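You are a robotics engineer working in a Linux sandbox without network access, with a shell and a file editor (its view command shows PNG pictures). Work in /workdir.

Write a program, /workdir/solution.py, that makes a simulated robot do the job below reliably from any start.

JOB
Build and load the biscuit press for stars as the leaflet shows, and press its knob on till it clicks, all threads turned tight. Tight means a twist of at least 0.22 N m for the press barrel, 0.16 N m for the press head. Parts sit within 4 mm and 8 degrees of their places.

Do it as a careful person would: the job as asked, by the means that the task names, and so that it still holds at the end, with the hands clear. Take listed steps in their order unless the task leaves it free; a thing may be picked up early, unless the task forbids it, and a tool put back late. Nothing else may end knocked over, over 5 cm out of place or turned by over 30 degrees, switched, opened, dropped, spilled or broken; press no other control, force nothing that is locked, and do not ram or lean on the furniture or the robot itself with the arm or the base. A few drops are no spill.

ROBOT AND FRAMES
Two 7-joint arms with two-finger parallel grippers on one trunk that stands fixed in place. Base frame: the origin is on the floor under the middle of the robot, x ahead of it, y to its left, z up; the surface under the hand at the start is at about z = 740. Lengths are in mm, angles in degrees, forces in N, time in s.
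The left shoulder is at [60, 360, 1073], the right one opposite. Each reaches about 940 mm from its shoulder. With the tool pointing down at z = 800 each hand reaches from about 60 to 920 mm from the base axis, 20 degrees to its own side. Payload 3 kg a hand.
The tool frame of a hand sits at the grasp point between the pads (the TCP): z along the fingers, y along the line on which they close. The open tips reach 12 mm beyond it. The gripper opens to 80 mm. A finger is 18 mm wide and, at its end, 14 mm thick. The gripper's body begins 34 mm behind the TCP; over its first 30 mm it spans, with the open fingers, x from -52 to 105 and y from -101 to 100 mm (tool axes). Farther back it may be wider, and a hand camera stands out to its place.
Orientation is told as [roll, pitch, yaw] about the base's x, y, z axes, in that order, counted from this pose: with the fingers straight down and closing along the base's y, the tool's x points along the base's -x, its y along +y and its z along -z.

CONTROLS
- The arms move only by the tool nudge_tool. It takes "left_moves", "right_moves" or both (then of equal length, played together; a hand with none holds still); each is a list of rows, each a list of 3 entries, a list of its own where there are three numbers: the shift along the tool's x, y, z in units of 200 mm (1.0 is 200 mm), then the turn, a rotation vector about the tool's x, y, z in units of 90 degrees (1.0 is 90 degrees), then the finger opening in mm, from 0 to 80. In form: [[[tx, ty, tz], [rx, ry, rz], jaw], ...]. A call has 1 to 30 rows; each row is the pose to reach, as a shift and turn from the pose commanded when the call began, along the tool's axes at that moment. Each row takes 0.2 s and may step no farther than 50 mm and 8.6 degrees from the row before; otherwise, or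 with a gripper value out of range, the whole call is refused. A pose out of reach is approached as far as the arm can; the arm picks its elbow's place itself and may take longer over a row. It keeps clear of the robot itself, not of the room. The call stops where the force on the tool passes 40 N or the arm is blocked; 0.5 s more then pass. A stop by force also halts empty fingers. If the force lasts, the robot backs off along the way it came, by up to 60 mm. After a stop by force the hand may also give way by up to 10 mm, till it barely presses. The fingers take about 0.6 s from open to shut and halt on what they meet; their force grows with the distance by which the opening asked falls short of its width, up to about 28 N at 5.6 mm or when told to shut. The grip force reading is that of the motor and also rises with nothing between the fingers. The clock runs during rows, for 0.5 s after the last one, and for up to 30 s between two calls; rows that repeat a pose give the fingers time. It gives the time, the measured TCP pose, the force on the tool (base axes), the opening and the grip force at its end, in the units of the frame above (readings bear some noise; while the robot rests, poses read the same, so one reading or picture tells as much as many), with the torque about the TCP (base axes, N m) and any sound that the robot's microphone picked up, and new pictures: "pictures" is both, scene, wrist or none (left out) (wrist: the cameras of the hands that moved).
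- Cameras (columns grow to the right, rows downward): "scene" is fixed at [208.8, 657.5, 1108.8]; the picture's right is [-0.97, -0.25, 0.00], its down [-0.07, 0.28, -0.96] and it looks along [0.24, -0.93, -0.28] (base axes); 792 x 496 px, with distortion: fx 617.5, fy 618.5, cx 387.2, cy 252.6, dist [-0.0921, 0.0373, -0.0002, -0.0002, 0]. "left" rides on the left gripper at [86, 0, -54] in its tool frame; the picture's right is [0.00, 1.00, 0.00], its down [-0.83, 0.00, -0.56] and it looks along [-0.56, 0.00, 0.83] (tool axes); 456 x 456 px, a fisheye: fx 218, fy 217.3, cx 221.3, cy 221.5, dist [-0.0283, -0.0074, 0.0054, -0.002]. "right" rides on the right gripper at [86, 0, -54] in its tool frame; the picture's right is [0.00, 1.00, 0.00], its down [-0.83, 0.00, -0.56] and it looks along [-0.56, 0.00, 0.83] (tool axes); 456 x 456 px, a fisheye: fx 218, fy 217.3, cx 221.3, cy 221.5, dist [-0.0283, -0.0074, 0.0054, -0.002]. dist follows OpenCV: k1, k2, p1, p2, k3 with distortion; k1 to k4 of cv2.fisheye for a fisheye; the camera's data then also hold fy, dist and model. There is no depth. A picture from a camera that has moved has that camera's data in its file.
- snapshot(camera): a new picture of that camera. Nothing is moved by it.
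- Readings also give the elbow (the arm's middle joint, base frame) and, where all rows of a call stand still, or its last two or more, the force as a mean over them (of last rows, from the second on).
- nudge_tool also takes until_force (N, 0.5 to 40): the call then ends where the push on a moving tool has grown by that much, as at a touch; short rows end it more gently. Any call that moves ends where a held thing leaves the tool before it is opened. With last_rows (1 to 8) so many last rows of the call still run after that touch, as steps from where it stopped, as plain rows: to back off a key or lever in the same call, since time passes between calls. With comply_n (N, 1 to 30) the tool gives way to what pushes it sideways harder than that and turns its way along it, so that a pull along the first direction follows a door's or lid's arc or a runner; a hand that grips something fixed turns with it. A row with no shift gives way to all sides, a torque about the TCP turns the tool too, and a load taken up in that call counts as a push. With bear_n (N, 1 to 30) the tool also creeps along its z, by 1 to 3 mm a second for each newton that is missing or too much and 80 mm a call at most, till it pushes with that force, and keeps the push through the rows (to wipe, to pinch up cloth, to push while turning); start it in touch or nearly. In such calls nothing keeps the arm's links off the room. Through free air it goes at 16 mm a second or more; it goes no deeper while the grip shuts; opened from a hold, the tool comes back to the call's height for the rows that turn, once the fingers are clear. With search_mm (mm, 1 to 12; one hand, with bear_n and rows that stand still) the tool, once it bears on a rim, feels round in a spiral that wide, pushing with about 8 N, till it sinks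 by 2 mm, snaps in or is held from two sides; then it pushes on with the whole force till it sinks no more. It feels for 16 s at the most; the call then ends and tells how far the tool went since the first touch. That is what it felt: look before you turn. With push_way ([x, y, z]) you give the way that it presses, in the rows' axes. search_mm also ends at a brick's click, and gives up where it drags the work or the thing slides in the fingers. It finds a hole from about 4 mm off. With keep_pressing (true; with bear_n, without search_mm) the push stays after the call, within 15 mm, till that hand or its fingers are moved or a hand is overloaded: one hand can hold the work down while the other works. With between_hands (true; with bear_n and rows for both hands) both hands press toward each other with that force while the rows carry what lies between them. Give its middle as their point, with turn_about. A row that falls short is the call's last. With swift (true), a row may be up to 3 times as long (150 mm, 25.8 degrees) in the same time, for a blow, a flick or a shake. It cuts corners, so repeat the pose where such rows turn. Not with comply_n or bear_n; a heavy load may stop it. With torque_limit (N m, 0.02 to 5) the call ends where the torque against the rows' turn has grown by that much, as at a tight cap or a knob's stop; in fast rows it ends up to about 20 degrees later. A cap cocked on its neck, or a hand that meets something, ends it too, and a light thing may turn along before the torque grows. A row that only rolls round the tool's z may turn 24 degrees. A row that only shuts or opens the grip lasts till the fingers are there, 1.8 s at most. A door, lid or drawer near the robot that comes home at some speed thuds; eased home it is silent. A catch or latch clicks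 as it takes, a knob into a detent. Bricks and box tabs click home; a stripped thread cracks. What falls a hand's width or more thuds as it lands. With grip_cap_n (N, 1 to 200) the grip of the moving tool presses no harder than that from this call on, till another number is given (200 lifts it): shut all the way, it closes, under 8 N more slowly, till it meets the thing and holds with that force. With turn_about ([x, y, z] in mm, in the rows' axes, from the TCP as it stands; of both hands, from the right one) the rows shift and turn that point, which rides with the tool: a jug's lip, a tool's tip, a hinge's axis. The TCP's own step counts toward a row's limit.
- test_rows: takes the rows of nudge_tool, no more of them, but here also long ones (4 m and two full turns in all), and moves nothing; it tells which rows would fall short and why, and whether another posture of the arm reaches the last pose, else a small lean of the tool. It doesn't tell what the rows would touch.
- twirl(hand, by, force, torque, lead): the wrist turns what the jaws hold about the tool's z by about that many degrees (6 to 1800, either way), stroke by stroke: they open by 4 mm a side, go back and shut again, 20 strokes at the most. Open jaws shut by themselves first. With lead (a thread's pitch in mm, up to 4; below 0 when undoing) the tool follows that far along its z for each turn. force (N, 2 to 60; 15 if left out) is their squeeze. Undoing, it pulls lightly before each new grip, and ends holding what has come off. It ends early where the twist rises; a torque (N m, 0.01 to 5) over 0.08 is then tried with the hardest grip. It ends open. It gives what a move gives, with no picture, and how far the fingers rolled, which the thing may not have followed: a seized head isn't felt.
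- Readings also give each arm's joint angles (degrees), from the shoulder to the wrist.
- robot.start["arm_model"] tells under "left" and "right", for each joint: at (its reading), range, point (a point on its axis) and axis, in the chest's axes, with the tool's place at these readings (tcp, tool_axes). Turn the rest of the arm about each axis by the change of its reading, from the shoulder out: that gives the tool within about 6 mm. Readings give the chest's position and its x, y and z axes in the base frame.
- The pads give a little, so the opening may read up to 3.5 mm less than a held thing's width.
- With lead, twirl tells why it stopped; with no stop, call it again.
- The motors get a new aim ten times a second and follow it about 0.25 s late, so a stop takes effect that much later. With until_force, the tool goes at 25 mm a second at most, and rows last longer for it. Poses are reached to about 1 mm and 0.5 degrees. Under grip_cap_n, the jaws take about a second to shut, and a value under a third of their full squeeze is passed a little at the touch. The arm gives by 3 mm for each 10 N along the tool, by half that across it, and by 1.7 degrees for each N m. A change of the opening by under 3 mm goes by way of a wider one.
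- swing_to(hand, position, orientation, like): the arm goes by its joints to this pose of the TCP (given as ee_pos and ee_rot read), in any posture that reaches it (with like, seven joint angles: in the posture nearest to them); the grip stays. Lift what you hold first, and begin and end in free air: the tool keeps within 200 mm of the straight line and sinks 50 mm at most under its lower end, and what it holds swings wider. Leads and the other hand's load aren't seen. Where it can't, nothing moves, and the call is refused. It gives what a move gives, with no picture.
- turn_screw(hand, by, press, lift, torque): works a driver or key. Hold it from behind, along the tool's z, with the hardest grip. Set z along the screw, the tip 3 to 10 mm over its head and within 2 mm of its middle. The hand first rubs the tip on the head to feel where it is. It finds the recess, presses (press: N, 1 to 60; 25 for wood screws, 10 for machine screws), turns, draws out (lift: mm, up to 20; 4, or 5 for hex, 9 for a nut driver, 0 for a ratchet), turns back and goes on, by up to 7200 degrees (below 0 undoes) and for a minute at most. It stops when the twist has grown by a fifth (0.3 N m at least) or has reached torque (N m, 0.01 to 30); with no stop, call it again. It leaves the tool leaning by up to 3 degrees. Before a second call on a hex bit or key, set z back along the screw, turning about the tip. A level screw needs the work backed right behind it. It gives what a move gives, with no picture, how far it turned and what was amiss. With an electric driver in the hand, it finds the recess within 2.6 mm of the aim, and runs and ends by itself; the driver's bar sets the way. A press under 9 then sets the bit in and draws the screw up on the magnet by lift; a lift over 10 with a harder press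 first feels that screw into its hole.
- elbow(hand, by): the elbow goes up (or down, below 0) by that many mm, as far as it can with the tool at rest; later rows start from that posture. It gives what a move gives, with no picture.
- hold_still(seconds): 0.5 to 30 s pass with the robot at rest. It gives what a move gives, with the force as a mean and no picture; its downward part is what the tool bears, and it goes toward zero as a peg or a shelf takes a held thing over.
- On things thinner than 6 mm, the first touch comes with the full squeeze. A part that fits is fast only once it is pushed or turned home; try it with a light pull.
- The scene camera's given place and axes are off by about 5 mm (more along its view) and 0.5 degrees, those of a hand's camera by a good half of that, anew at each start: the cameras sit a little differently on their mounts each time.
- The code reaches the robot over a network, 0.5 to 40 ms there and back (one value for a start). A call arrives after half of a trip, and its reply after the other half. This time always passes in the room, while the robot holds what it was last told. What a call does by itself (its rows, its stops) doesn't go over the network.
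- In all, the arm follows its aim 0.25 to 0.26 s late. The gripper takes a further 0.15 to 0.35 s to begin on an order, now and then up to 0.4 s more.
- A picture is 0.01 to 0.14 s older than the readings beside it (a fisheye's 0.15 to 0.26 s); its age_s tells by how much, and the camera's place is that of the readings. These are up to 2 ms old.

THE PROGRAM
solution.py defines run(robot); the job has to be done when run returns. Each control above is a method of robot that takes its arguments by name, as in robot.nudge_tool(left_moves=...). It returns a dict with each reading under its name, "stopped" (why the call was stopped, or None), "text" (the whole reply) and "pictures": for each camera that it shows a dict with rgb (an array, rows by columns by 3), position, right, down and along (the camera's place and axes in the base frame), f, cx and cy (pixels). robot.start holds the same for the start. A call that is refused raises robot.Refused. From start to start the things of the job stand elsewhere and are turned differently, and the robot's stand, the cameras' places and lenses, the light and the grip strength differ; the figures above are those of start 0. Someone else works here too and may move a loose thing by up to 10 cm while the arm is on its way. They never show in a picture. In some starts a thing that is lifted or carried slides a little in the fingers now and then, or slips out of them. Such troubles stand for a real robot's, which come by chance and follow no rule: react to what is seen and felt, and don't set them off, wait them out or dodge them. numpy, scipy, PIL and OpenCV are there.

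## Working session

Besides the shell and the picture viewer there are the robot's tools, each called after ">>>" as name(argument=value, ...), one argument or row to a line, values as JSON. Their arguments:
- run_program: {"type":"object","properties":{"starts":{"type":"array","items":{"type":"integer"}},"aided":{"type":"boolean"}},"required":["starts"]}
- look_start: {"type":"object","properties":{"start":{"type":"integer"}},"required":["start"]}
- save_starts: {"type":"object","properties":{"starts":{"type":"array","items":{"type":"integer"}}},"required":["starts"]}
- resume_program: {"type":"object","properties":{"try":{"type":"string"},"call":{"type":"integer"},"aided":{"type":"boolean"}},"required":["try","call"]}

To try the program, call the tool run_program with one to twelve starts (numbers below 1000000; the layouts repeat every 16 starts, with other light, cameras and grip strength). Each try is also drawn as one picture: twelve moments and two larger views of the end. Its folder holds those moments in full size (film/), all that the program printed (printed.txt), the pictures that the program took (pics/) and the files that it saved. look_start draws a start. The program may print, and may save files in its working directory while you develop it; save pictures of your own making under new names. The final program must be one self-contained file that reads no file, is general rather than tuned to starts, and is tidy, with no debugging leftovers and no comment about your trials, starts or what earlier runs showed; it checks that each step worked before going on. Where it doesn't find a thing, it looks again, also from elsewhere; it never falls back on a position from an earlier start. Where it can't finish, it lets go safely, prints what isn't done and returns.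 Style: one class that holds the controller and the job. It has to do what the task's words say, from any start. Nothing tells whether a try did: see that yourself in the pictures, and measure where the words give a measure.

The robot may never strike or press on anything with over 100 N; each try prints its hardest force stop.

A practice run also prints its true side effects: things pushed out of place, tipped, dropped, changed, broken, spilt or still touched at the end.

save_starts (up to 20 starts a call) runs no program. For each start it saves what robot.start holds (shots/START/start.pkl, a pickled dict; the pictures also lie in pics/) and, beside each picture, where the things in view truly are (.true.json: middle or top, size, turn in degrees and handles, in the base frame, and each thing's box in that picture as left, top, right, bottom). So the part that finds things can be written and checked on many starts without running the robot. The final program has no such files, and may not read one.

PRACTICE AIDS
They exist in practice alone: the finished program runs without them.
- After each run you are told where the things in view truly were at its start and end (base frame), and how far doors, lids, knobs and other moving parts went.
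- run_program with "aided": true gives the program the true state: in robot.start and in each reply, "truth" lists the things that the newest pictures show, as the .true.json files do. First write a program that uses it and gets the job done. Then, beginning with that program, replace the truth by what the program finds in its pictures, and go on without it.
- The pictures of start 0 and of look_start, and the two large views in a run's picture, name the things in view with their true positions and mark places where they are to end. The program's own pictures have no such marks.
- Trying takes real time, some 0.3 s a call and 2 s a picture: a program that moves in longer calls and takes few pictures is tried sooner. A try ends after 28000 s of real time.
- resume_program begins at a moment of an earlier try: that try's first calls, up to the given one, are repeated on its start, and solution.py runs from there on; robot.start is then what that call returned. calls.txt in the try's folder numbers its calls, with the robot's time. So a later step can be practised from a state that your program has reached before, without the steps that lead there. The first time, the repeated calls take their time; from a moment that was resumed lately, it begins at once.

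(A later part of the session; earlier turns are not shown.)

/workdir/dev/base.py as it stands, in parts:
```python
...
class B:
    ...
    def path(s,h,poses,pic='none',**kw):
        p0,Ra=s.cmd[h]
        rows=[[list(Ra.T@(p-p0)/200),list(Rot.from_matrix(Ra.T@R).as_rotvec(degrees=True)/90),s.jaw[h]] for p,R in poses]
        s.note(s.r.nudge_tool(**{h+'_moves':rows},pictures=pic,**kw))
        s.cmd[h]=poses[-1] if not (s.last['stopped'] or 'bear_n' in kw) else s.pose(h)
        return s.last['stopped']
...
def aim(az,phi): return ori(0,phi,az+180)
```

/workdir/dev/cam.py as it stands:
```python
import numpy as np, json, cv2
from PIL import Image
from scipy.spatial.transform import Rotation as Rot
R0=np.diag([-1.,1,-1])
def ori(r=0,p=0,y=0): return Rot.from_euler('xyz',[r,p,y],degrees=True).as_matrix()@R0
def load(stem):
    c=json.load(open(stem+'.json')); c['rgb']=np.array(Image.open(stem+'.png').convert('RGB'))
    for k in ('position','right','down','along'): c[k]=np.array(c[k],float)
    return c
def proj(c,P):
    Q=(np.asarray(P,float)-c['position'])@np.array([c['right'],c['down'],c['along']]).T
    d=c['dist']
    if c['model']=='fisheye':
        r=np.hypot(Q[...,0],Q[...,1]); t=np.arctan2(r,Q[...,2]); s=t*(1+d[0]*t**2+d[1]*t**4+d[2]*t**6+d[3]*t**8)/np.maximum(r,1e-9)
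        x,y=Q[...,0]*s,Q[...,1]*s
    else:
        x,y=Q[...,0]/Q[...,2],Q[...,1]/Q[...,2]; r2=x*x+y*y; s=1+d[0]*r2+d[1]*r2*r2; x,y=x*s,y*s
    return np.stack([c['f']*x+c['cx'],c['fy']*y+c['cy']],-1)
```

```bash
cd /workdir
cat > dev/data.py <<'E'
import pickle,glob,numpy as np,cv2
from PIL import Image
def runs(pat='016'):
    return sorted(glob.glob(f'/workdir/runs/{pat}_start*/data.pkl'),key=lambda f:int(f.split('start')[-1].split('/')[0]))
def load(f): return pickle.load(open(f,'rb'))
def sheet(ims,out,cols=4,scale=1.0):
    ims=[cv2.resize(np.ascontiguousarray(i),None,fx=scale,fy=scale,interpolation=cv2.INTER_CUBIC if scale>1 else cv2.INTER_AREA) for i in ims]
    h=max(i.shape[0] for i in ims); w=max(i.shape[1] for i in ims)
    W=np.zeros((h*((len(ims)+cols-1)//cols),w*min(cols,len(ims)),3),np.uint8)
    for k,i in enumerate(ims):
        if i.ndim==2: i=np.dstack([i]*3)
        W[k//cols*h:k//cols*h+i.shape[0],k%cols*w:k%cols*w+i.shape[1]]=i
    Image.fromarray(W).save(out)
E
python3 -c "
import sys; sys.path.insert(0,'dev')
from data import *
D=load(runs()[1]); print([(d['tag'],d['hand'][0]) for d in D]); print(D[0]['pic'].keys()); print(D[0]['truth'][0])
sheet([d['pic']['rgb'] for d in D if d['tag']=='survey'],'tmp/a.png')
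sheet([d['pic']['rgb'] for d in D if d['tag'] not in('survey','cal')],'tmp/b.png')
"
```

```text
[('survey', 'l'), ('survey', 'l'), ('survey', 'l'), ('survey', 'l'), ('survey', 'r'), ('survey', 'r'), ('survey', 'r'), ('survey', 'r'), ('cal', 'l'), ('cal', 'l'), ('cal', 'l'), ('cal', 'l'), ('cal', 'l'), ('cal', 'l'), ('star disc', 'l'), ('star disc', 'l'), ('green dough', 'l'), ('green dough', 'l'), ('cal', 'r'), ('cal', 'r'), ('cal', 'r'), ('cal', 'r'), ('cal', 'r'), ('cal', 'r'), ('nose ring', 'r'), ('nose ring', 'r'), ('barrel', 'r'), ('barrel', 'r'), ('pink dough', 'r'), ('pink dough', 'r'), ('piston', 'r'), ('piston', 'r'), ('head', 'r'), ('head', 'r'), ('knob', 'r'), ('knob', 'r')]
dict_keys(['position', 'right', 'down', 'along', 'f', 'cx', 'cy', 'fy', 'dist', 'model', 'age_s', 'rgb'])
{'name': 'nose ring', 'centre': [717.0, -196.0, 752.0], 'size': [58.0, 58.0, 24.0], 'yaw': -93.0, 'tilt': 0, 'foot_top_z': [740.0, 764.0]}
```

View /workdir/tmp/a.png

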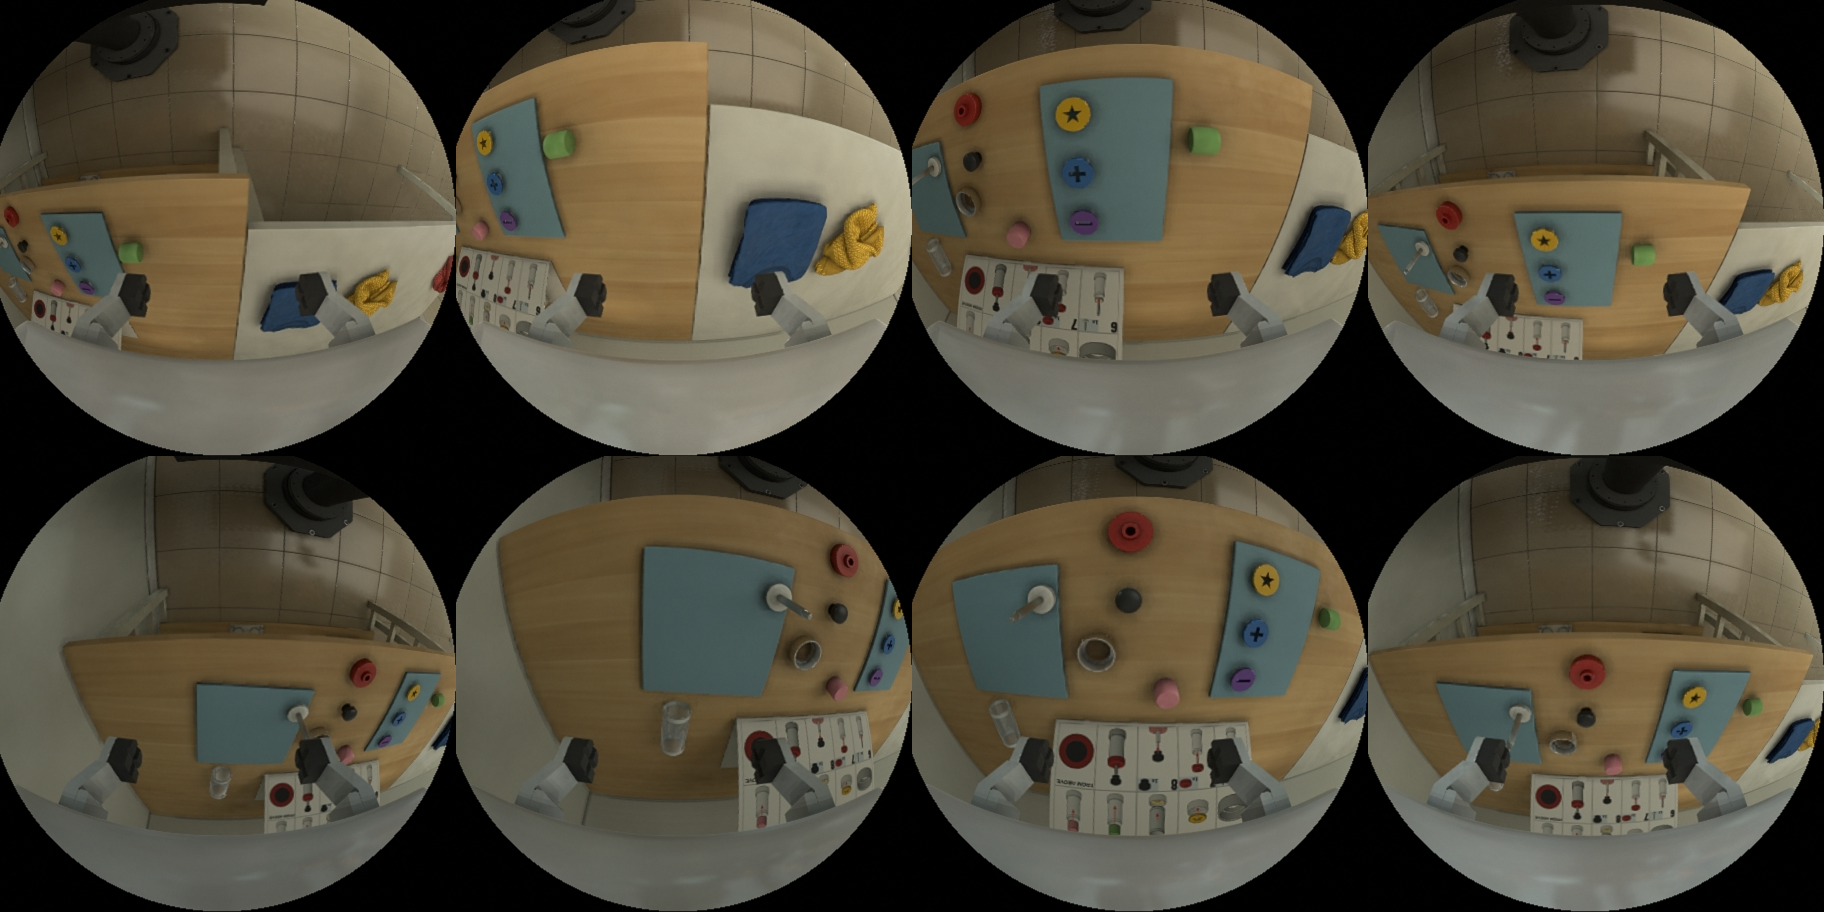

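View /workdir/tmp/b.png

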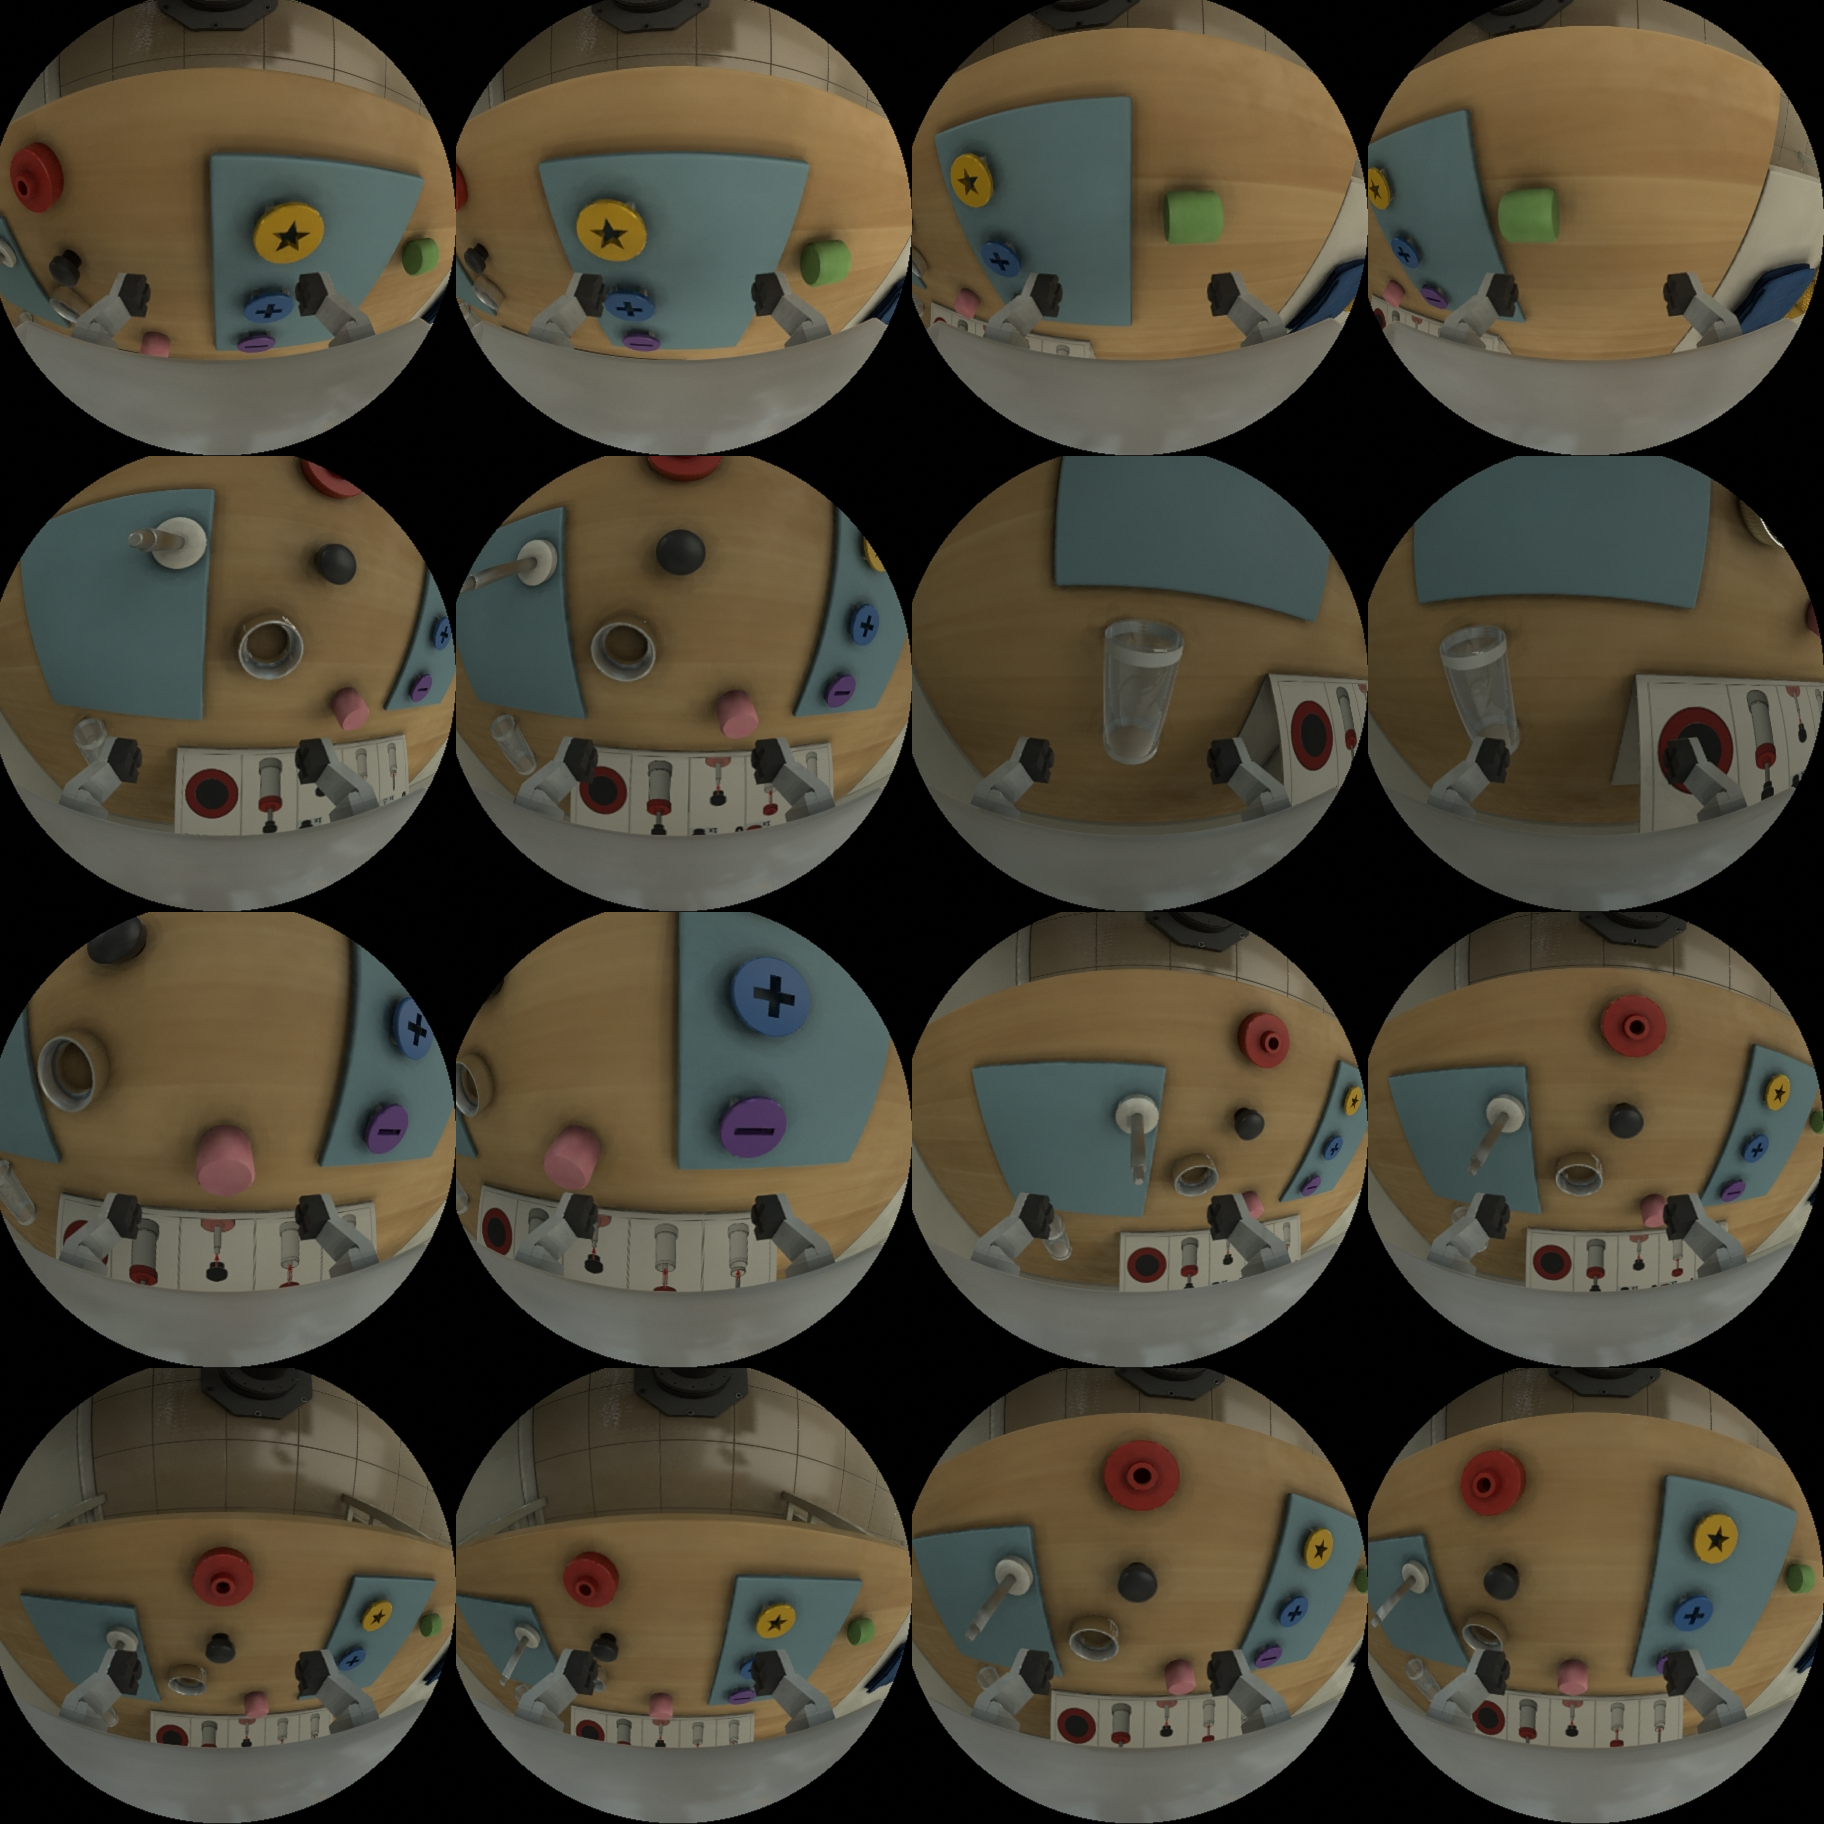

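```bash
cd /workdir; python3 -c "
import sys; sys.path.insert(0,'dev')
from data import *
from cam import proj
ims=[]
for f in runs():
    for d in load(f):
        if d['tag']=='barrel':
            t=[t for t in d['truth'] if 'barrel' in t['name']][0]; print(f,t)
            c=d['pic']
            for k in ('position','right','down','along'): c[k]=np.array(c[k])
            u,v=proj(c,t['centre']).astype(int); ims.append(np.clip(cv2.getRectSubPix(c['rgb'],(150,190),(float(u),float(v)))*1.6,0,255).astype(np.uint8))
sheet(ims,'tmp/a.png',4,3)
"
```

```text
/workdir/runs/016_start1/data.pkl {'name': 'press barrel', 'centre': [606.0, -142.0, 805.0], 'size': [50.0, 50.0, 110.0], 'yaw': -17.0, 'tilt': 0, 'foot_top_z': [750.0, 860.0]}
/workdir/runs/016_start1/data.pkl {'name': 'press barrel', 'centre': [606.0, -142.0, 805.0], 'size': [50.0, 50.0, 110.0], 'yaw': -17.0, 'tilt': 0, 'foot_top_z': [750.0, 860.0]}
/workdir/runs/016_start2/data.pkl {'name': 'press barrel', 'centre': [884.0, -426.0, 765.0], 'size': [50.0, 50.0, 110.0], 'yaw': 84.0, 'tilt': 90, 'foot_top_z': [740.0, 790.0]}
/workdir/runs/016_start2/data.pkl {'name': 'press barrel', 'centre': [884.0, -426.0, 765.0], 'size': [50.0, 50.0, 110.0], 'yaw': 84.0, 'tilt': 90, 'foot_top_z': [740.0, 790.0]}
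/workdir/runs/016_start3/data.pkl {'name': 'press barrel', 'centre': [598.0, -275.0, 805.0], 'size': [50.0, 50.0, 110.0], 'yaw': 11.0, 'tilt': 0, 'foot_top_z': [750.0, 860.0]}
/workdir/runs/016_start3/data.pkl {'name': 'press barrel', 'centre': [598.0, -275.0, 805.0], 'size': [50.0, 50.0, 110.0], 'yaw': 11.0, 'tilt': 0, 'foot_top_z': [750.0, 860.0]}
/workdir/runs/016_start4/data.pkl {'name': 'press barrel', 'centre': [436.0, -87.0, 765.0], 'size': [50.0, 50.0, 110.0], 'yaw': 12.0, 'tilt': 90, 'foot_top_z': [730.0, 799.0]}
/workdir/runs/016_start4/data.pkl {'name': 'press barrel', 'centre': [436.0, -87.0, 765.0], 'size': [50.0, 50.0, 110.0], 'yaw': 12.0, 'tilt': 90, 'foot_top_z': [730.0, 799.0]}
```

View /workdir/tmp/a.png

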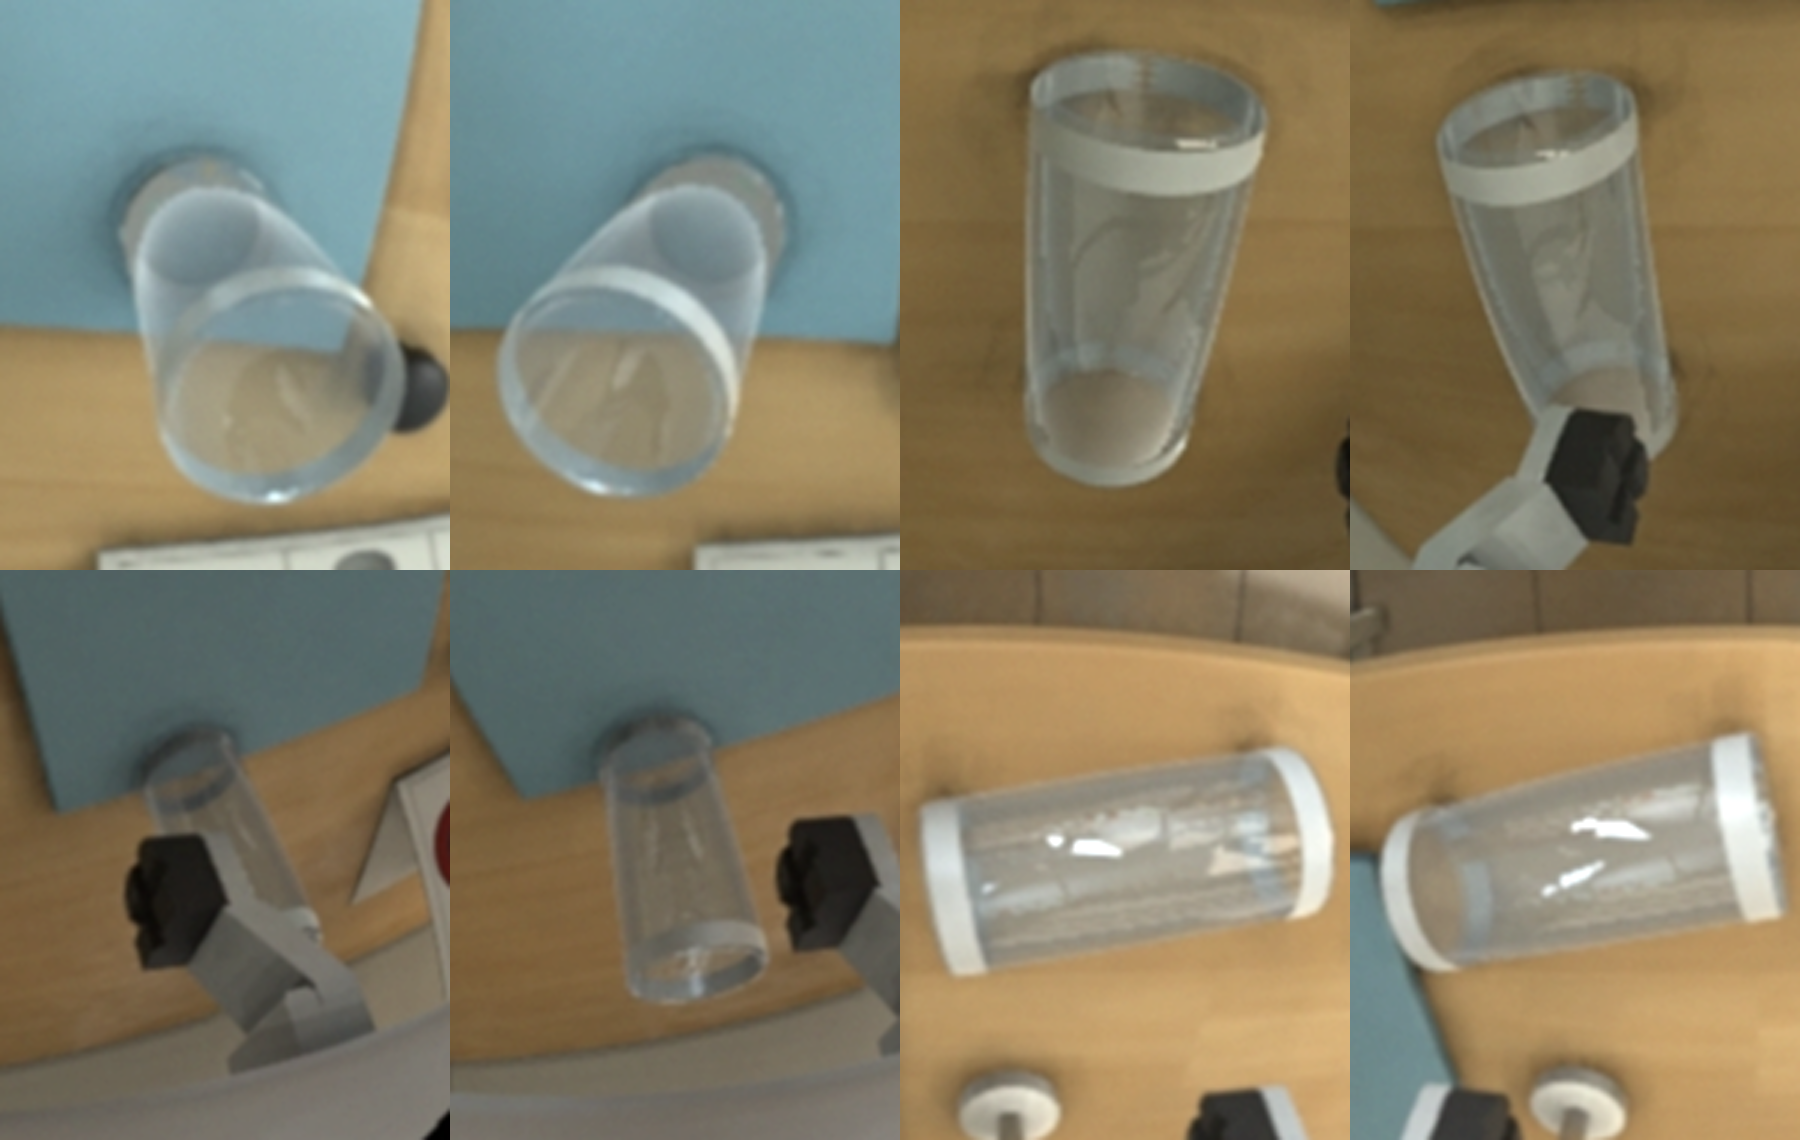

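```bash
cd /workdir; python3 -c "
import pickle,numpy as np
s=pickle.load(open('shots/0/start.pkl','rb')); print(s.keys())
m=s['arm_model']['right']
import pprint; pprint.pprint(m,width=200,compact=True)
"; cat dev/e6.py dev/e7.py | head -80
```

```text
dict_keys(['stopped', 'text', 'time', 'left_ee_pos', 'left_ee_rot', 'left_contact_force', 'left_moment', 'left_width', 'left_grasp_force', 'left_joint angles', 'left_elbow', 'right_ee_pos', 'right_ee_rot', 'right_contact_force', 'right_moment', 'right_width', 'right_grasp_force', 'right_joint angles', 'right_elbow', 'chest position', 'chest axes', 'pictures', 'arm_model'])
{'at': [1.2, -14.99, 1.16, 147.98, 0.41, 47.01, 2.02],
 'axis': [[0.0, 0.0, 1.0], [-0.0209, 0.9998, 0.0], [-0.2586, -0.0054, 0.966], [-0.0404, 0.9992, -0.0052], [0.731, 0.026, -0.6819], [-0.0356, 0.9994, 0.0], [0.0, 0.0, -1.0]],
 'point': [[60.0, -360.0, 0.0], [60.0, -360.0, 0.0], [-21.7, -361.7, 305.2], [57.9, -358.4, 326.6], [394.8, -345.8, 125.1], [394.8, -345.8, 125.1], [482.7, -342.7, 18.1]],
 'range': [[-164.0, 164.0], [-99.0, 99.0], [-164.0, 164.0], [6.0, 174.0], [-164.0, 164.0], [-33.0, 179.0], [-209.0, 119.0]],
 'slides': [False, False, False, False, False, False, False],
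 'tcp': [482.7, -342.7, -81.9],
 'tool_axes': [[-1.0, -0.0003, 0.0], [-0.0003, 1.0, 0.0], [0.0, 0.0, -1.0]]}
def run(robot):
    b=B(robot); h='right'; C=lambda n:np.array(b.T[n]['centre']); V=ori(); L='left'
    b.truth('head','barrel'); p,R=b.pose(h); ax=np.array([567.,-5,0]); z=p[2]
    def at(az,z): return (ax+[0,0,z]-3*np.array([np.cos(np.radians(az)),np.sin(np.radians(az)),0]),aim(az,43))
    def sweep(a0,a1,z0,z1,step=7,**kw):
        n=int(np.ceil(abs(a1-a0)/step)); 
        st=b.path(h,[at(a0+(a1-a0)*(i+1)/n,z0+(z1-z0)*(i+1)/n) for i in range(n)],**kw); return st
    b.rel(h,[0,0,-2],tag='push')
    a0=120
    for k in range(9):
        st=sweep(a0,30,z-2,z-2.7,torque_limit=0.12,step=5); b.rep(h,'stroke'); print('   L',b.last['left_contact_force'],b.last['left_moment']); b.truth('head','barrel')
        if st: break
        z-=0.8
        b.move(h,jaw=72,rest=2); sweep(30,125,z,z); b.exact(h,*at(125,z),tol=0.7); b.move(h,jaw=0,rest=2); a0=125; z+=(2 if k==0 else 0)
    R=b.pose(h)[1]; az=np.degrees(np.arctan2(R[1,2],R[0,2])); 
    for k in range(14):
        sweep(az,az-2,z-2,z-2,step=1); az-=2; b.note(robot.hold_still(seconds=0.5)); print(round(az),b.last['right_moment'],b.last['left_moment'],[l for l in b.last['text'].split('\n') if 'heard' in l]); 
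        if k%3==2: b.truth('head','barrel')
def run(robot):
    b=B(robot); h='right'; C=lambda n:np.array(b.T[n]['centre']); V=ori(); L='left'
    b.move(h,jaw=76,rest=2); p,R=b.pose(h); b.rel(h,-R[:,2]*30+[-25,-25,0],step=10); b.rel(h,[0,-60,100]); b.move(h,[560,-170,980],aim(90,0)); b.exact(h,[560,-170,980],V,tol=2)
    b.truth('knob','head','piston'); d=C('knob'); ax=C('piston')
    b.move(h,[d[0],d[1],850],jaw=56); b.exact(h,[d[0],d[1],765],V,step=15); b.grip(h,0); b.rel(h,[0,0,230],step=25)
    b.move(h,[ax[0],ax[1],990]); b.exact(h,[ax[0],ax[1],961],V); b.truth('knob','piston')
    b.rel(h,[0,0,-25],step=0.7,until_force=3,tag='down'); b.truth('knob','piston')
    for k in range(12):
        b.rel(h,[0,0,-1.5],step=0.75,rest=2,tag='push')
        if 'click' in b.last['text']: break
    b.truth('knob','piston','head')
    b.rel(h,[0,0,25],step=2,until_force=5,tag='pull'); b.truth('knob','piston')
```

```bash
cd /workdir; cat > dev/kin.py <<'E'
import pickle,numpy as np
from scipy.spatial.transform import Rotation as Rot
from scipy.optimize import least_squares
from base import aim,ori
S=pickle.load(open('/workdir/shots/0/start.pkl','rb')); CH=np.array(S['chest position'])
def fk(h,q):
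    m=S['arm_model'][h]; R=np.eye(3); t=np.zeros(3); pts=[]
    for a,p,d in zip(np.array(m['axis']),np.array(m['point']),np.array(q)-m['at']):
        pts.append(R@p+t); r=Rot.from_rotvec(a*np.radians(d)).as_matrix(); t=t+R@(p-r@p); R=R@r
    return R@m['tcp']+t+CH,R@np.array(m['tool_axes']).T,np.array(pts)+CH
def swivel(P):
    s,e,w=P[0],P[3],P[4]; d=(w-s)/np.linalg.norm(w-s); u=np.array([0,0,1.])-d*d[2]; u/=np.linalg.norm(u); v=np.cross(u,d)
    return np.degrees(np.arctan2((e-s)@v,(e-s)@u))
def ik(h,p,R,sw,q0):
    def f(q):
        a,B,P=fk(h,q); return np.r_[(a-p)/3,Rot.from_matrix(B@R.T).as_rotvec(degrees=True),swivel(P)-sw]
    r=least_squares(f,q0,max_nfev=60); return r.x,r.cost
if __name__=='__main__':
    print(S['arm_model']['left'])
    lo,hi=np.array(S['arm_model']['right']['range']).T
    for phi,z in ((88,820),(75,820),(43,870)):
      for x in (450,600):
        print('phi',phi,'x',x)
        q=np.array([20,0,0,140,60,60,60.])
        for az in (150,120,90,60,30,0):
            out=[]
            for sw in (0,-30,-60):
                q1,c=ik('right',np.array([x,0,z]),aim(az,phi),sw,q)
                if sw==0: q=q1
                P=fk('right',q1)[2]; q1=(q1-(lo+hi)/2+180)%360-180+(lo+hi)/2
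                out.append(f"{np.round(q1).astype(int)} m{np.minimum(q1-lo,hi-q1).min():.0f} ey{P[3][1]:.0f} wz{P[4][2]:.0f}"+('!' if c>.1 else ''))
            print(az,' | '.join(out))
E
cd dev; python3 kin.py
```

```text
{'at': [27.15, 10.67, 5.31, 108.74, -1.13, 60.63, 32.94], 'range': [[-164.0, 164.0], [-99.0, 99.0], [-164.0, 164.0], [6.0, 174.0], [-164.0, 164.0], [-33.0, 179.0], [-209.0, 119.0]], 'point': [[60.0, 360.0, 0.0], [60.0, 360.0, 0.0], [112.1, 333.3, 310.5], [180.4, 289.7, 295.3], [496.2, 87.2, 178.9], [496.2, 87.2, 178.9], [570.1, 39.4, 71.9]], 'axis': [[0.0, 0.0, -1.0], [0.4563, 0.8898, 0.0], [-0.1648, 0.0845, -0.9827], [0.5352, 0.8445, -0.0171], [-0.7316, 0.4736, 0.4904], [0.5434, 0.8395, 0.0], [0.0, 0.0, 1.0]], 'slides': [False, False, False, False, False, False, False], 'tcp': [570.1, 39.4, -28.1], 'tool_axes': [[-1.0, -0.0004, 0.0], [-0.0004, 1.0, 0.0], [0.0, 0.0, -1.0]]}
phi 88 x 450
150 [ 22  56   0  90  56 108  27] m43 ey-243 wz905 | [-5 63 33 93 35 93 39] m36 ey-341 wz895 | [-24  80  56  94  10  85  56] m19 ey-426 wz877
120 [ 20  45   0 114  80  92  20] m54 ey-265 wz910 | [-15  53  36 116  59  70  27] m46 ey-387 wz905 | [-37  74  57 119  31  52  43] m25 ey-493 wz891
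90 [ 23  37   0 133 112  84  10] m41 ey-262 wz914 | [-18  47  39 131  97  59   4] m43 ey-398 wz915 | [-40  70  60 131  80  34   5] m29 ey-507 wz915
60 [ 33  33   0 145 153  86   1] m11 ey-230 wz915 | [-16  45  40 142 139  69 -19] m25 ey-382 wz910 | [-40  69  56 138 131  48 -38] m30 ey-507 wz896
30 [  50   32    0  146 -160   86   -1] m4 ey-176 wz915 | [  -1   44   39  147 -180   92  -26] m-16 ey-314 wz906 | [-29  69  53 146 160  86 -52] m4 ey-452 wz881
0 [  62   36    0  135 -118   84   -8] m39 ey-138 wz914 | [  18   46   39  138 -136  105  -21] m28 ey-226 wz909 | [  -7   69   55  141 -164  120  -43] m0 ey-333 wz891
phi 88 x 600
150 [ 16  90  -1  27  66 125  53] m9 ey-274 wz886! | [  8  92  28  27  38 120  57] m7 ey-276 wz880! | [  3  98  56  27  11 117  63] m1 ey-278 wz872!
120 [15 61  0 81 77 98 37] m38 ey-279 wz898 | [-8 67 31 83 52 81 43] m32 ey-363 wz892 | [-25  82  56  85  24  69  56] m17 ey-435 wz877
90 [ 17  48   0 107 105  81  24] m51 ey-274 wz908 | [-14  56  35 106  85  59  22] m43 ey-386 wz908 | [-33  75  58 108  60  38  29] m24 ey-475 wz904
60 [ 24  42   0 121 143  74  11] m21 ey-248 wz914 | [-14  52  37 118 129  56  -6] m35 ey-379 wz915 | [-34  73  59 114 120  35 -21] m26 ey-478 wz909
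30 [  35   40    0  125 -175   73   -1] m-11 ey-208 wz915 | [ -7  50  37 125 171  72 -26] m-7 ey-346 wz906 | [-31  73  56 123 158  64 -49] m6 ey-462 wz885
0 [  45   43    0  118 -133   75  -14] m31 ey-165 wz913 | [   7   52   37  121 -151   91  -31] m13 ey-275 wz903 | [ -16   74   56  123 -174   99  -52] m-10 ey-383 wz882
phi 75 x 450
150 [24 49  0 97 52 96 27] m50 ey-241 wz949 | [ -7  56  36 100  29  82  41] m43 ey-347 wz938 | [-26  76  59 101   1  75  60] m23 ey-438 wz916
120 [ 23  38   0 119  77  79  23] m55 ey-260 wz952 | [-16  48  41 121  55  57  32] m51 ey-386 wz946 | [-38  70  61 124  20  40  54] m29 ey-496 wz924
90 [ 26  30   0 135 112  69  15] m39 ey-258 wz956 | [-20  43  45 133  99  44   8] m41 ey-391 wz958 | [-40  67  65 133  84  18   7] m32 ey-496 wz958
60 [ 35  26   0 144 154  66   5] m10 ey-237 wz958 | [-19  41  47 141 147  51 -20] m17 ey-382 wz953 | [-41  68  62 137 148  35 -48] m16 ey-505 wz930
30 [  48   26    0  144 -161   66   -3] m3 ey-203 wz958 | [  -9   40   47  146 -172   73  -29] m-8 ey-337 wz948 | [-33  66  60 146 175  74 -56] m-11 ey-465 wz921
0 [  58   29    0  136 -118   68  -13] m38 ey-168 wz956 | [   9   41   46  139 -132   90  -26] m32 ey-262 wz950 | [ -14   66   62  142 -153  107  -45] m11 ey-361 wz934
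phi 75 x 600
150 [ 18  80   0  40  53 116  46] m19 ey-261 wz933 | [  6  82  30  42  26 109  52] m17 ey-287 wz926 | [ -4  90  58  43   0 106  61] m9 ey-311 wz915
120 [17 55  0 87 70 86 38] m44 ey-272 wz941 | [-9 61 34 89 45 70 46] m38 ey-364 wz932 | [-27  78  59  91  13  59  63] m21 ey-443 wz913
90 [ 20  43   0 109 100  67  29] m56 ey-266 wz948 | [-14  52  38 109  80  45  28] m47 ey-378 wz948 | [-33  72  62 112  50  24  41] m27 ey-471 wz938
60 [ 27  37   0 120 140  56  15] m24 ey-245 wz956 | [-13  48  41 116 133  38  -5] m31 ey-371 wz958 | [-33  72  63 111 133  19 -30] m27 ey-468 wz947
30 [  35   35    0  122 -174   53   -2] m-10 ey-218 wz958 | [-10  47  41 123 180  54 -30] m-16 ey-353 wz947 | [-32  71  60 122 174  53 -57] m-10 ey-466 wz919
0 [  43   38    0  118 -130   58  -19] m34 ey-185 wz954 | [   2   48   41  121 -144   76  -35] m20 ey-295 wz943 | [ -20   71   61  124 -162   88  -55] m2 ey-397 wz923
phi 43 x 450
150 [ 32  26   0 115  40  68  36] m59 ey-248 wz1070 | [-17  40  52 118   9  57  57] m56 ey-368 wz1054 | [-34  65  72 117 -26  61  81] m34 ey-462 wz1031
120 [ 33  19   0 128  62  51  44] m46 ey-262 wz1065 | [-26  35  60 132  25  32  66] m42 ey-391 wz1046 | [-43  64  71 132 -32  34 107] m12 ey-505 wz1004
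90 [ 39  15   0 136  92  32  46] m38 ey-259 wz1063 | [-25  33  66 138  68   6  55] m36 ey-376 wz1056 | [-29  62  78 119 122 -25 -16] m8 ey-431 wz1079
60 [ 45  15   0 133 136  14  32] m28 ey-244 wz1072 | [ -24   37   57  128 -157    6  -67] m7 ey-389 wz1045 | [-27  62  77 144  47 -43  85] m-10 ey-420 wz1027
30 [  40   16    0  132 -145   12  -26] m19 ey-253 wz1075 | [ -27   34   65  138 -131   32  -64] m33 ey-386 wz1048 | [ -41   62   77  143 -133   53  -85] m31 ey-490 wz1027
0 [ 45  14   0 136 -97  29 -45] m38 ey-247 wz1064 | [ -19   33   67  138 -108   55  -52] m36 ey-352 wz1059 | [ -31   61   80  140 -120   79  -61] m34 ey-435 wz1050
phi 43 x 600
150 [24 47  0 79 34 84 41] m52 ey-243 wz1067 | [-3 54 38 80  6 77 56] m45 ey-325 wz1055 | [-18  72  65  80 -23  80  72] m27 ey-386 wz1040
120 [24 37  0 99 51 62 52] m62 ey-256 wz1058 | [-13  46  44 102  17  49  70] m49 ey-365 wz1042 | [-31  69  67 102 -24  50  95] m24 ey-452 wz1016
90 [ 29  30   0 112  72  39  59] m60 ey-251 wz1053 | [-16  42  49 117  33  19  80] m39 ey-370 wz1032 | [-37  69  66 116 -44  22 134] m-15 ey-483 wz980
60 [ 36  29   0 115 103  17  59] m50 ey-229 wz1052 | [ -7  41  50 112  94  -6  48] m27 ey-327 wz1061 | [-22  64  74 109  82 -29  39] m4 ey-397 wz1068
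30 [  30   32    0  104 -150    0  -30] m14 ey-242 wz1073 | [ -17   43   48  115 -123   20  -81] m41 ey-374 wz1030 | [ -35   66   70  119 -126   41 -101] m33 ey-470 wz1010
0 [ 33  28   0 115 -94  22 -60] m55 ey-238 wz1051 | [ -11   40   50  117 -108   45  -66] m56 ey-344 wz1046 | [ -28   65   73  119 -122   67  -75] m34 ey-429 wz1036
```

```bash
cd /workdir; cat > dev/col.py <<'E'
import sys; sys.path.insert(0,'dev')
from data import *
from cam import proj
def short(n): return n.replace('press ','').replace('chilled ','')
for f in runs():
  D=load(f)
  for h in ('left','right'):
    S={}
    for d in D:
        if d['hand']!=h: continue
        c=d['pic']
        for k in ('position','right','down','along'): c[k]=np.array(c[k])
        L=np.log(cv2.GaussianBlur(c['rgb'].astype(np.float32),(0,0),1)+4); F=np.dstack([L[...,0]-L[...,1],L[...,1]-L[...,2],L.mean(2)])
        g=np.stack(np.meshgrid(np.arange(500,750,10),np.arange(-400,400,10),[740.]),-1).reshape(-1,3); u=proj(c,g).astype(int); u=u[(u[:,1]<270)&(np.hypot(*(u-222).T)<210)]
        w=F[u[:,1],u[:,0]]; t=w[w[:,0]<-0.15]; w=w[(w[:,0]>.15)&(w[:,1]>.3)]
        if len(w)<50: continue
        W=np.median(w,0); S.setdefault('WOOD',[]).append(W); S.setdefault('wood sd',[]).append(np.subtract(*np.percentile(w,[95,5],axis=0)))
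        if len(t)>20: S.setdefault('teal',[]).append(np.median(t,0)-W)
        for t in d['truth']:
            n=short(t['name']); p=np.array(t['centre'])
            if 'board' in n: continue
            if 'disc' in n: p+=[0,20,3]
            if n=='head': p+=[-20,0,3]
            if n=='piston': p+=[-14,0,-41]
            if n=='nose ring': p+=[27.5,0,12]
            u=proj(c,p).round().astype(int)
            if u[1]<270 and np.hypot(*(u-222))<200: S.setdefault(n,[]).append(F[u[1],u[0]]-W)
    print(f[-16:-9],h)
    for n in sorted(S): print('   %-12s'%n,np.round(np.median(S[n],0),2),np.round(np.std(S[n],0),2),len(S[n]))
E
python3 dev/col.py | awk '{printf "%s ;", $0} /WOOD/{}' | sed 's/ \+/ /g; s/_start/\n/g'
```

```text
1 left ; WOOD [0.16 0.37 4.49] [0. 0.01 0.09] 14 ; bar disc [-0.09 -0.74 -0.06] [0.2 0.2 0.15] 10 ; barrel [-0.17 -0.27 -0.03] [0.04 0.04 0.04] 4 ; cross disc [-0.56 -0.67 -0.02] [0.1 0.12 0.17] 13 ; green dough [-0.46 0.13 0.06] [0.01 0.01 0.08] 12 ; knob [-0.19 -0.33 -0.87] [0.02 0.05 0.19] 6 ; nose ring [-0.13 -0.25 -0.03] [0.03 0.04 0.12] 7 ; pink dough [ 0.2 -0.44 0.47] [0.02 0.01 0.14] 6 ; piston [-0.21 -0.33 0.46] [0. 0.01 0.12] 4 ; star disc [-0.03 0.36 0.11] [0.14 0.43 0.11] 10 ; teal [-0.42 -0.43 0.05] [0.01 0.01 0.12] 14 ; wood sd [0.02 0.05 0.5 ] [0. 0.01 0.15] 14 ;
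1 right ; WOOD [0.16 0.38 4.47] [0. 0.01 0.07] 16 ; bar disc [ 0.07 -0.87 -0.06] [0.07 0.08 0.03] 5 ; barrel [-0.26 -0.37 0.04] [0.07 0.05 0.12] 8 ; cross disc [-0.66 -0.78 -0.13] [0.07 0.06 0.07] 7 ; green dough [-0.47 0.13 0.02] [0.01 0.02 0.12] 7 ; head [ 0.81 -0.23 -0.56] [0.2 0.01 0.09] 5 ; knob [-0.22 -0.35 -0.75] [0.03 0.03 0.34] 10 ; nose ring [-0.13 -0.3 0.17] [0.03 0.04 0.2 ] 11 ; pink dough [ 0.17 -0.43 0.38] [0.01 0.01 0.08] 3 ; piston [-0.2 -0.34 0.48] [0. 0.01 0.01] 4 ; star disc [0.02 0.69 0.04] [0.01 0.17 0.1 ] 6 ; teal [-0.42 -0.42 0.1 ] [0.01 0.01 0.05] 16 ; wood sd [0.02 0.06 0.41] [0.01 0.01 0.1 ] 16 ;
2 left ; WOOD [0.22 0.46 4.46] [0. 0.01 0.1 ] 14 ; bar disc [ 0.1 -0.91 -0.17] [0.09 0.1 0.07] 5 ; barrel [-0.19 -0.29 -0.02] [0. 0. 0.] 1 ; cross disc [-0.64 -0.74 -0.23] [0.04 0.03 0.16] 10 ; folded blue t-shirt [-0.6 -0.74 -0.46] [0. 0. 0.] 1 ; folded navy t-shirt [-0.59 -0.73 -0.43] [0. 0. 0.] 1 ; green dough [-0.49 0.14 0.09] [0.02 0.01 0.12] 12 ; head [ 0.84 -0.2 -0.59] [0.05 0.03 0.06] 5 ; knob [-0.22 -0.32 -0.98] [0.01 0.02 0.07] 5 ; nose ring [-0.07 -0.11 -0.15] [0.01 0.04 0.03] 3 ; pink dough [ 0.19 -0.41 0.08] [0. 0.01 0.03] 3 ; piston [-0.2 -0.32 0.24] [0.01 0. 0.01] 2 ; star disc [ 0.03 0.76 -0.06] [0.06 0.33 0.16] 12 ; teal [-0.42 -0.41 0.03] [0.01 0.01 0.13] 14 ; wood sd [0.06 0.09 0.65] [0.01 0.2 0.15] 14 ;
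2 right ; WOOD [0.19 0.43 4.45] [0. 0.01 0.07] 20 ; bar disc [ 0.12 -0.93 -0.15] [0.04 0.05 0.06] 8 ; barrel [-0.2 -0.3 -0.04] [0. 0. 0.] 1 ; cross disc [-0.63 -0.74 -0.2 ] [0.07 0.03 0.07] 11 ; green dough [-0.46 0.14 -0.32] [0.02 0.04 0.21] 5 ; head [ 0.79 -0.24 -0.54] [0.12 0.03 0.13] 13 ; knob [-0.21 -0.34 -0.86] [0.02 0.03 0.09] 14 ; nose ring [-0.16 -0.29 0.08] [0.02 0.03 0.1 ] 7 ; pink dough [ 0.24 -0.42 0.12] [0.01 0.03 0.16] 10 ; piston [-0.2 -0.31 0.32] [0.01 0.01 0.11] 14 ; star disc [ 0.02 0.66 -0.01] [0.02 0.2 0.07] 14 ; teal [-0.42 -0.41 0.01] [0.01 0.01 0.07] 20 ; wood sd [0.05 0.09 0.6 ] [0.01 0.12 0.13] 20 ;
3 left ; WOOD [0.22 0.41 4.14] [0. 0.02 0.12] 14 ; bar disc [ 0.09 -0.92 -0.07] [0.06 0.07 0.11] 11 ; barrel [-0.16 -0.26 0.08] [0. 0. 0.] 1 ; cross disc [-0.63 -0.77 -0.08] [0.06 0.04 0.13] 10 ; folded blue t-shirt [-0.59 -0.76 -0.23] [0. 0. 0.] 1 ; folded navy t-shirt [-0.62 -0.77 -0.27] [0. 0. 0.] 1 ; green dough [-0.47 0.14 0.09] [0.01 0.01 0.06] 9 ; head [ 0.93 -0.23 -0.71] [0. 0. 0.] 1 ; knob [-0.19 -0.34 -0.79] [0.02 0.02 0.16] 6 ; leaflet [-0.17 -0.3 0.22] [0. 0. 0.] 1 ; nose ring [-0.09 -0.18 -0.01] [0.02 0.04 0.1 ] 5 ; pink dough [ 0.22 -0.43 0.32] [0.02 0.02 0.17] 10 ; piston [-0.19 -0.3 0.28] [0. 0.01 0.13] 2 ; star disc [0.03 0.83 0.05] [0.03 0.25 0.16] 8 ; teal [-0.42 -0.43 0.11] [0.01 0.02 0.09] 14 ; wood sd [0.05 0.09 0.51] [0.01 0.02 0.11] 14 ;
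3 right ; WOOD [0.22 0.4 4.17] [0. 0.01 0.06] 20 ; bar disc [-0.01 -0.83 -0.05] [0.13 0.14 0.12] 7 ; barrel [-0.18 -0.3 0.02] [0.03 0.04 0.13] 4 ; cross disc [-0.62 -0.77 -0.04] [0.08 0.07 0.1 ] 7 ; green dough [-0.45 0.16 -0.08] [0.01 0.03 0.17] 11 ; head [ 0.83 -0.22 -0.64] [0.14 0.04 0.15] 8 ; knob [-0.18 -0.33 -0.97] [0.04 0.03 0.24] 11 ; leaflet [-0.16 -0.23 0.07] [0. 0. 0.] 1 ; nose ring [-0.08 -0.19 0.1 ] [0.02 0.04 0.06] 10 ; pink dough [ 0.22 -0.44 0.24] [0.01 0.01 0.07] 3 ; piston [-0.19 -0.31 0.35] [0. 0.01 0.04] 12 ; star disc [0.02 0.7 0.1 ] [0.04 0.34 0.16] 6 ; teal [-0.42 -0.41 0.02] [0.01 0.18 0.13] 20 ; wood sd [0.05 0.1 0.49] [0.01 0.02 0.13] 20 ;
4 left ; WOOD [0.17 0.4 4.36] [0. 0.01 0.09] 18 ; bar disc [-0.04 -0.76 -0.07] [0.13 0.14 0.09] 8 ; barrel [-0.17 -0.28 -0.02] [0.01 0.01 0.09] 4 ; cross disc [-0.63 -0.74 -0.17] [0.07 0.08 0.06] 10 ; folded blue t-shirt [-0.6 -0.74 -0.41] [0. 0. 0.] 1 ; folded navy t-shirt [-0.63 -0.73 -0.45] [0. 0. 0.] 1 ; green dough [-0.46 0.14 -0.01] [0.01 0.02 0.1 ] 14 ; knob [-0.17 -0.3 -0.98] [0.02 0.02 0.06] 7 ; nose ring [-0.1 -0.2 -0.08] [0.03 0.05 0.15] 4 ; pink dough [ 0.21 -0.42 0.3 ] [0.02 0.03 0.1 ] 15 ; piston [-0.18 -0.32 0.27] [0. 0. 0.04] 7 ; star disc [0.03 0.67 0.03] [0.04 0.28 0.11] 15 ; teal [-0.41 -0.42 0.07] [0.01 0.01 0.1 ] 18 ; wood sd [0.04 0.08 0.53] [0.01 0.32 0.07] 18 ;
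4 right ; WOOD [0.2 0.39 4.56] [0. 0.01 0.07] 17 ; bar disc [ 0.03 -0.81 -0.06] [0.11 0.13 0.09] 7 ; barrel [-0.17 -0.28 0.04] [0.01 0.02 0.06] 8 ; cross disc [-0.61 -0.75 -0.12] [0.07 0.07 0.06] 8 ; green dough [-0.46 0.13 0.01] [0.01 0.02 0.05] 10 ; head [ 0.79 -0.17 -0.77] [0.12 0.03 0.12] 6 ; knob [-0.18 -0.3 -0.97] [0.02 0.02 0.09] 9 ; nose ring [-0.15 -0.28 0.08] [0.03 0.05 0.04] 8 ; pink dough [ 0.2 -0.41 0.32] [0.01 0.02 0.1 ] 6 ; piston [-0.18 -0.3 0.29] [0. 0.01 0.07] 10 ; star disc [0.03 0.7 0.04] [0.03 0.23 0.07] 8 ; teal [-0.4 -0.4 -0.1] [0.01 0.02 0.1 ] 17 ; wood sd [0.04 0.08 0.53] [0. 0.16 0.09] 17 ;
```

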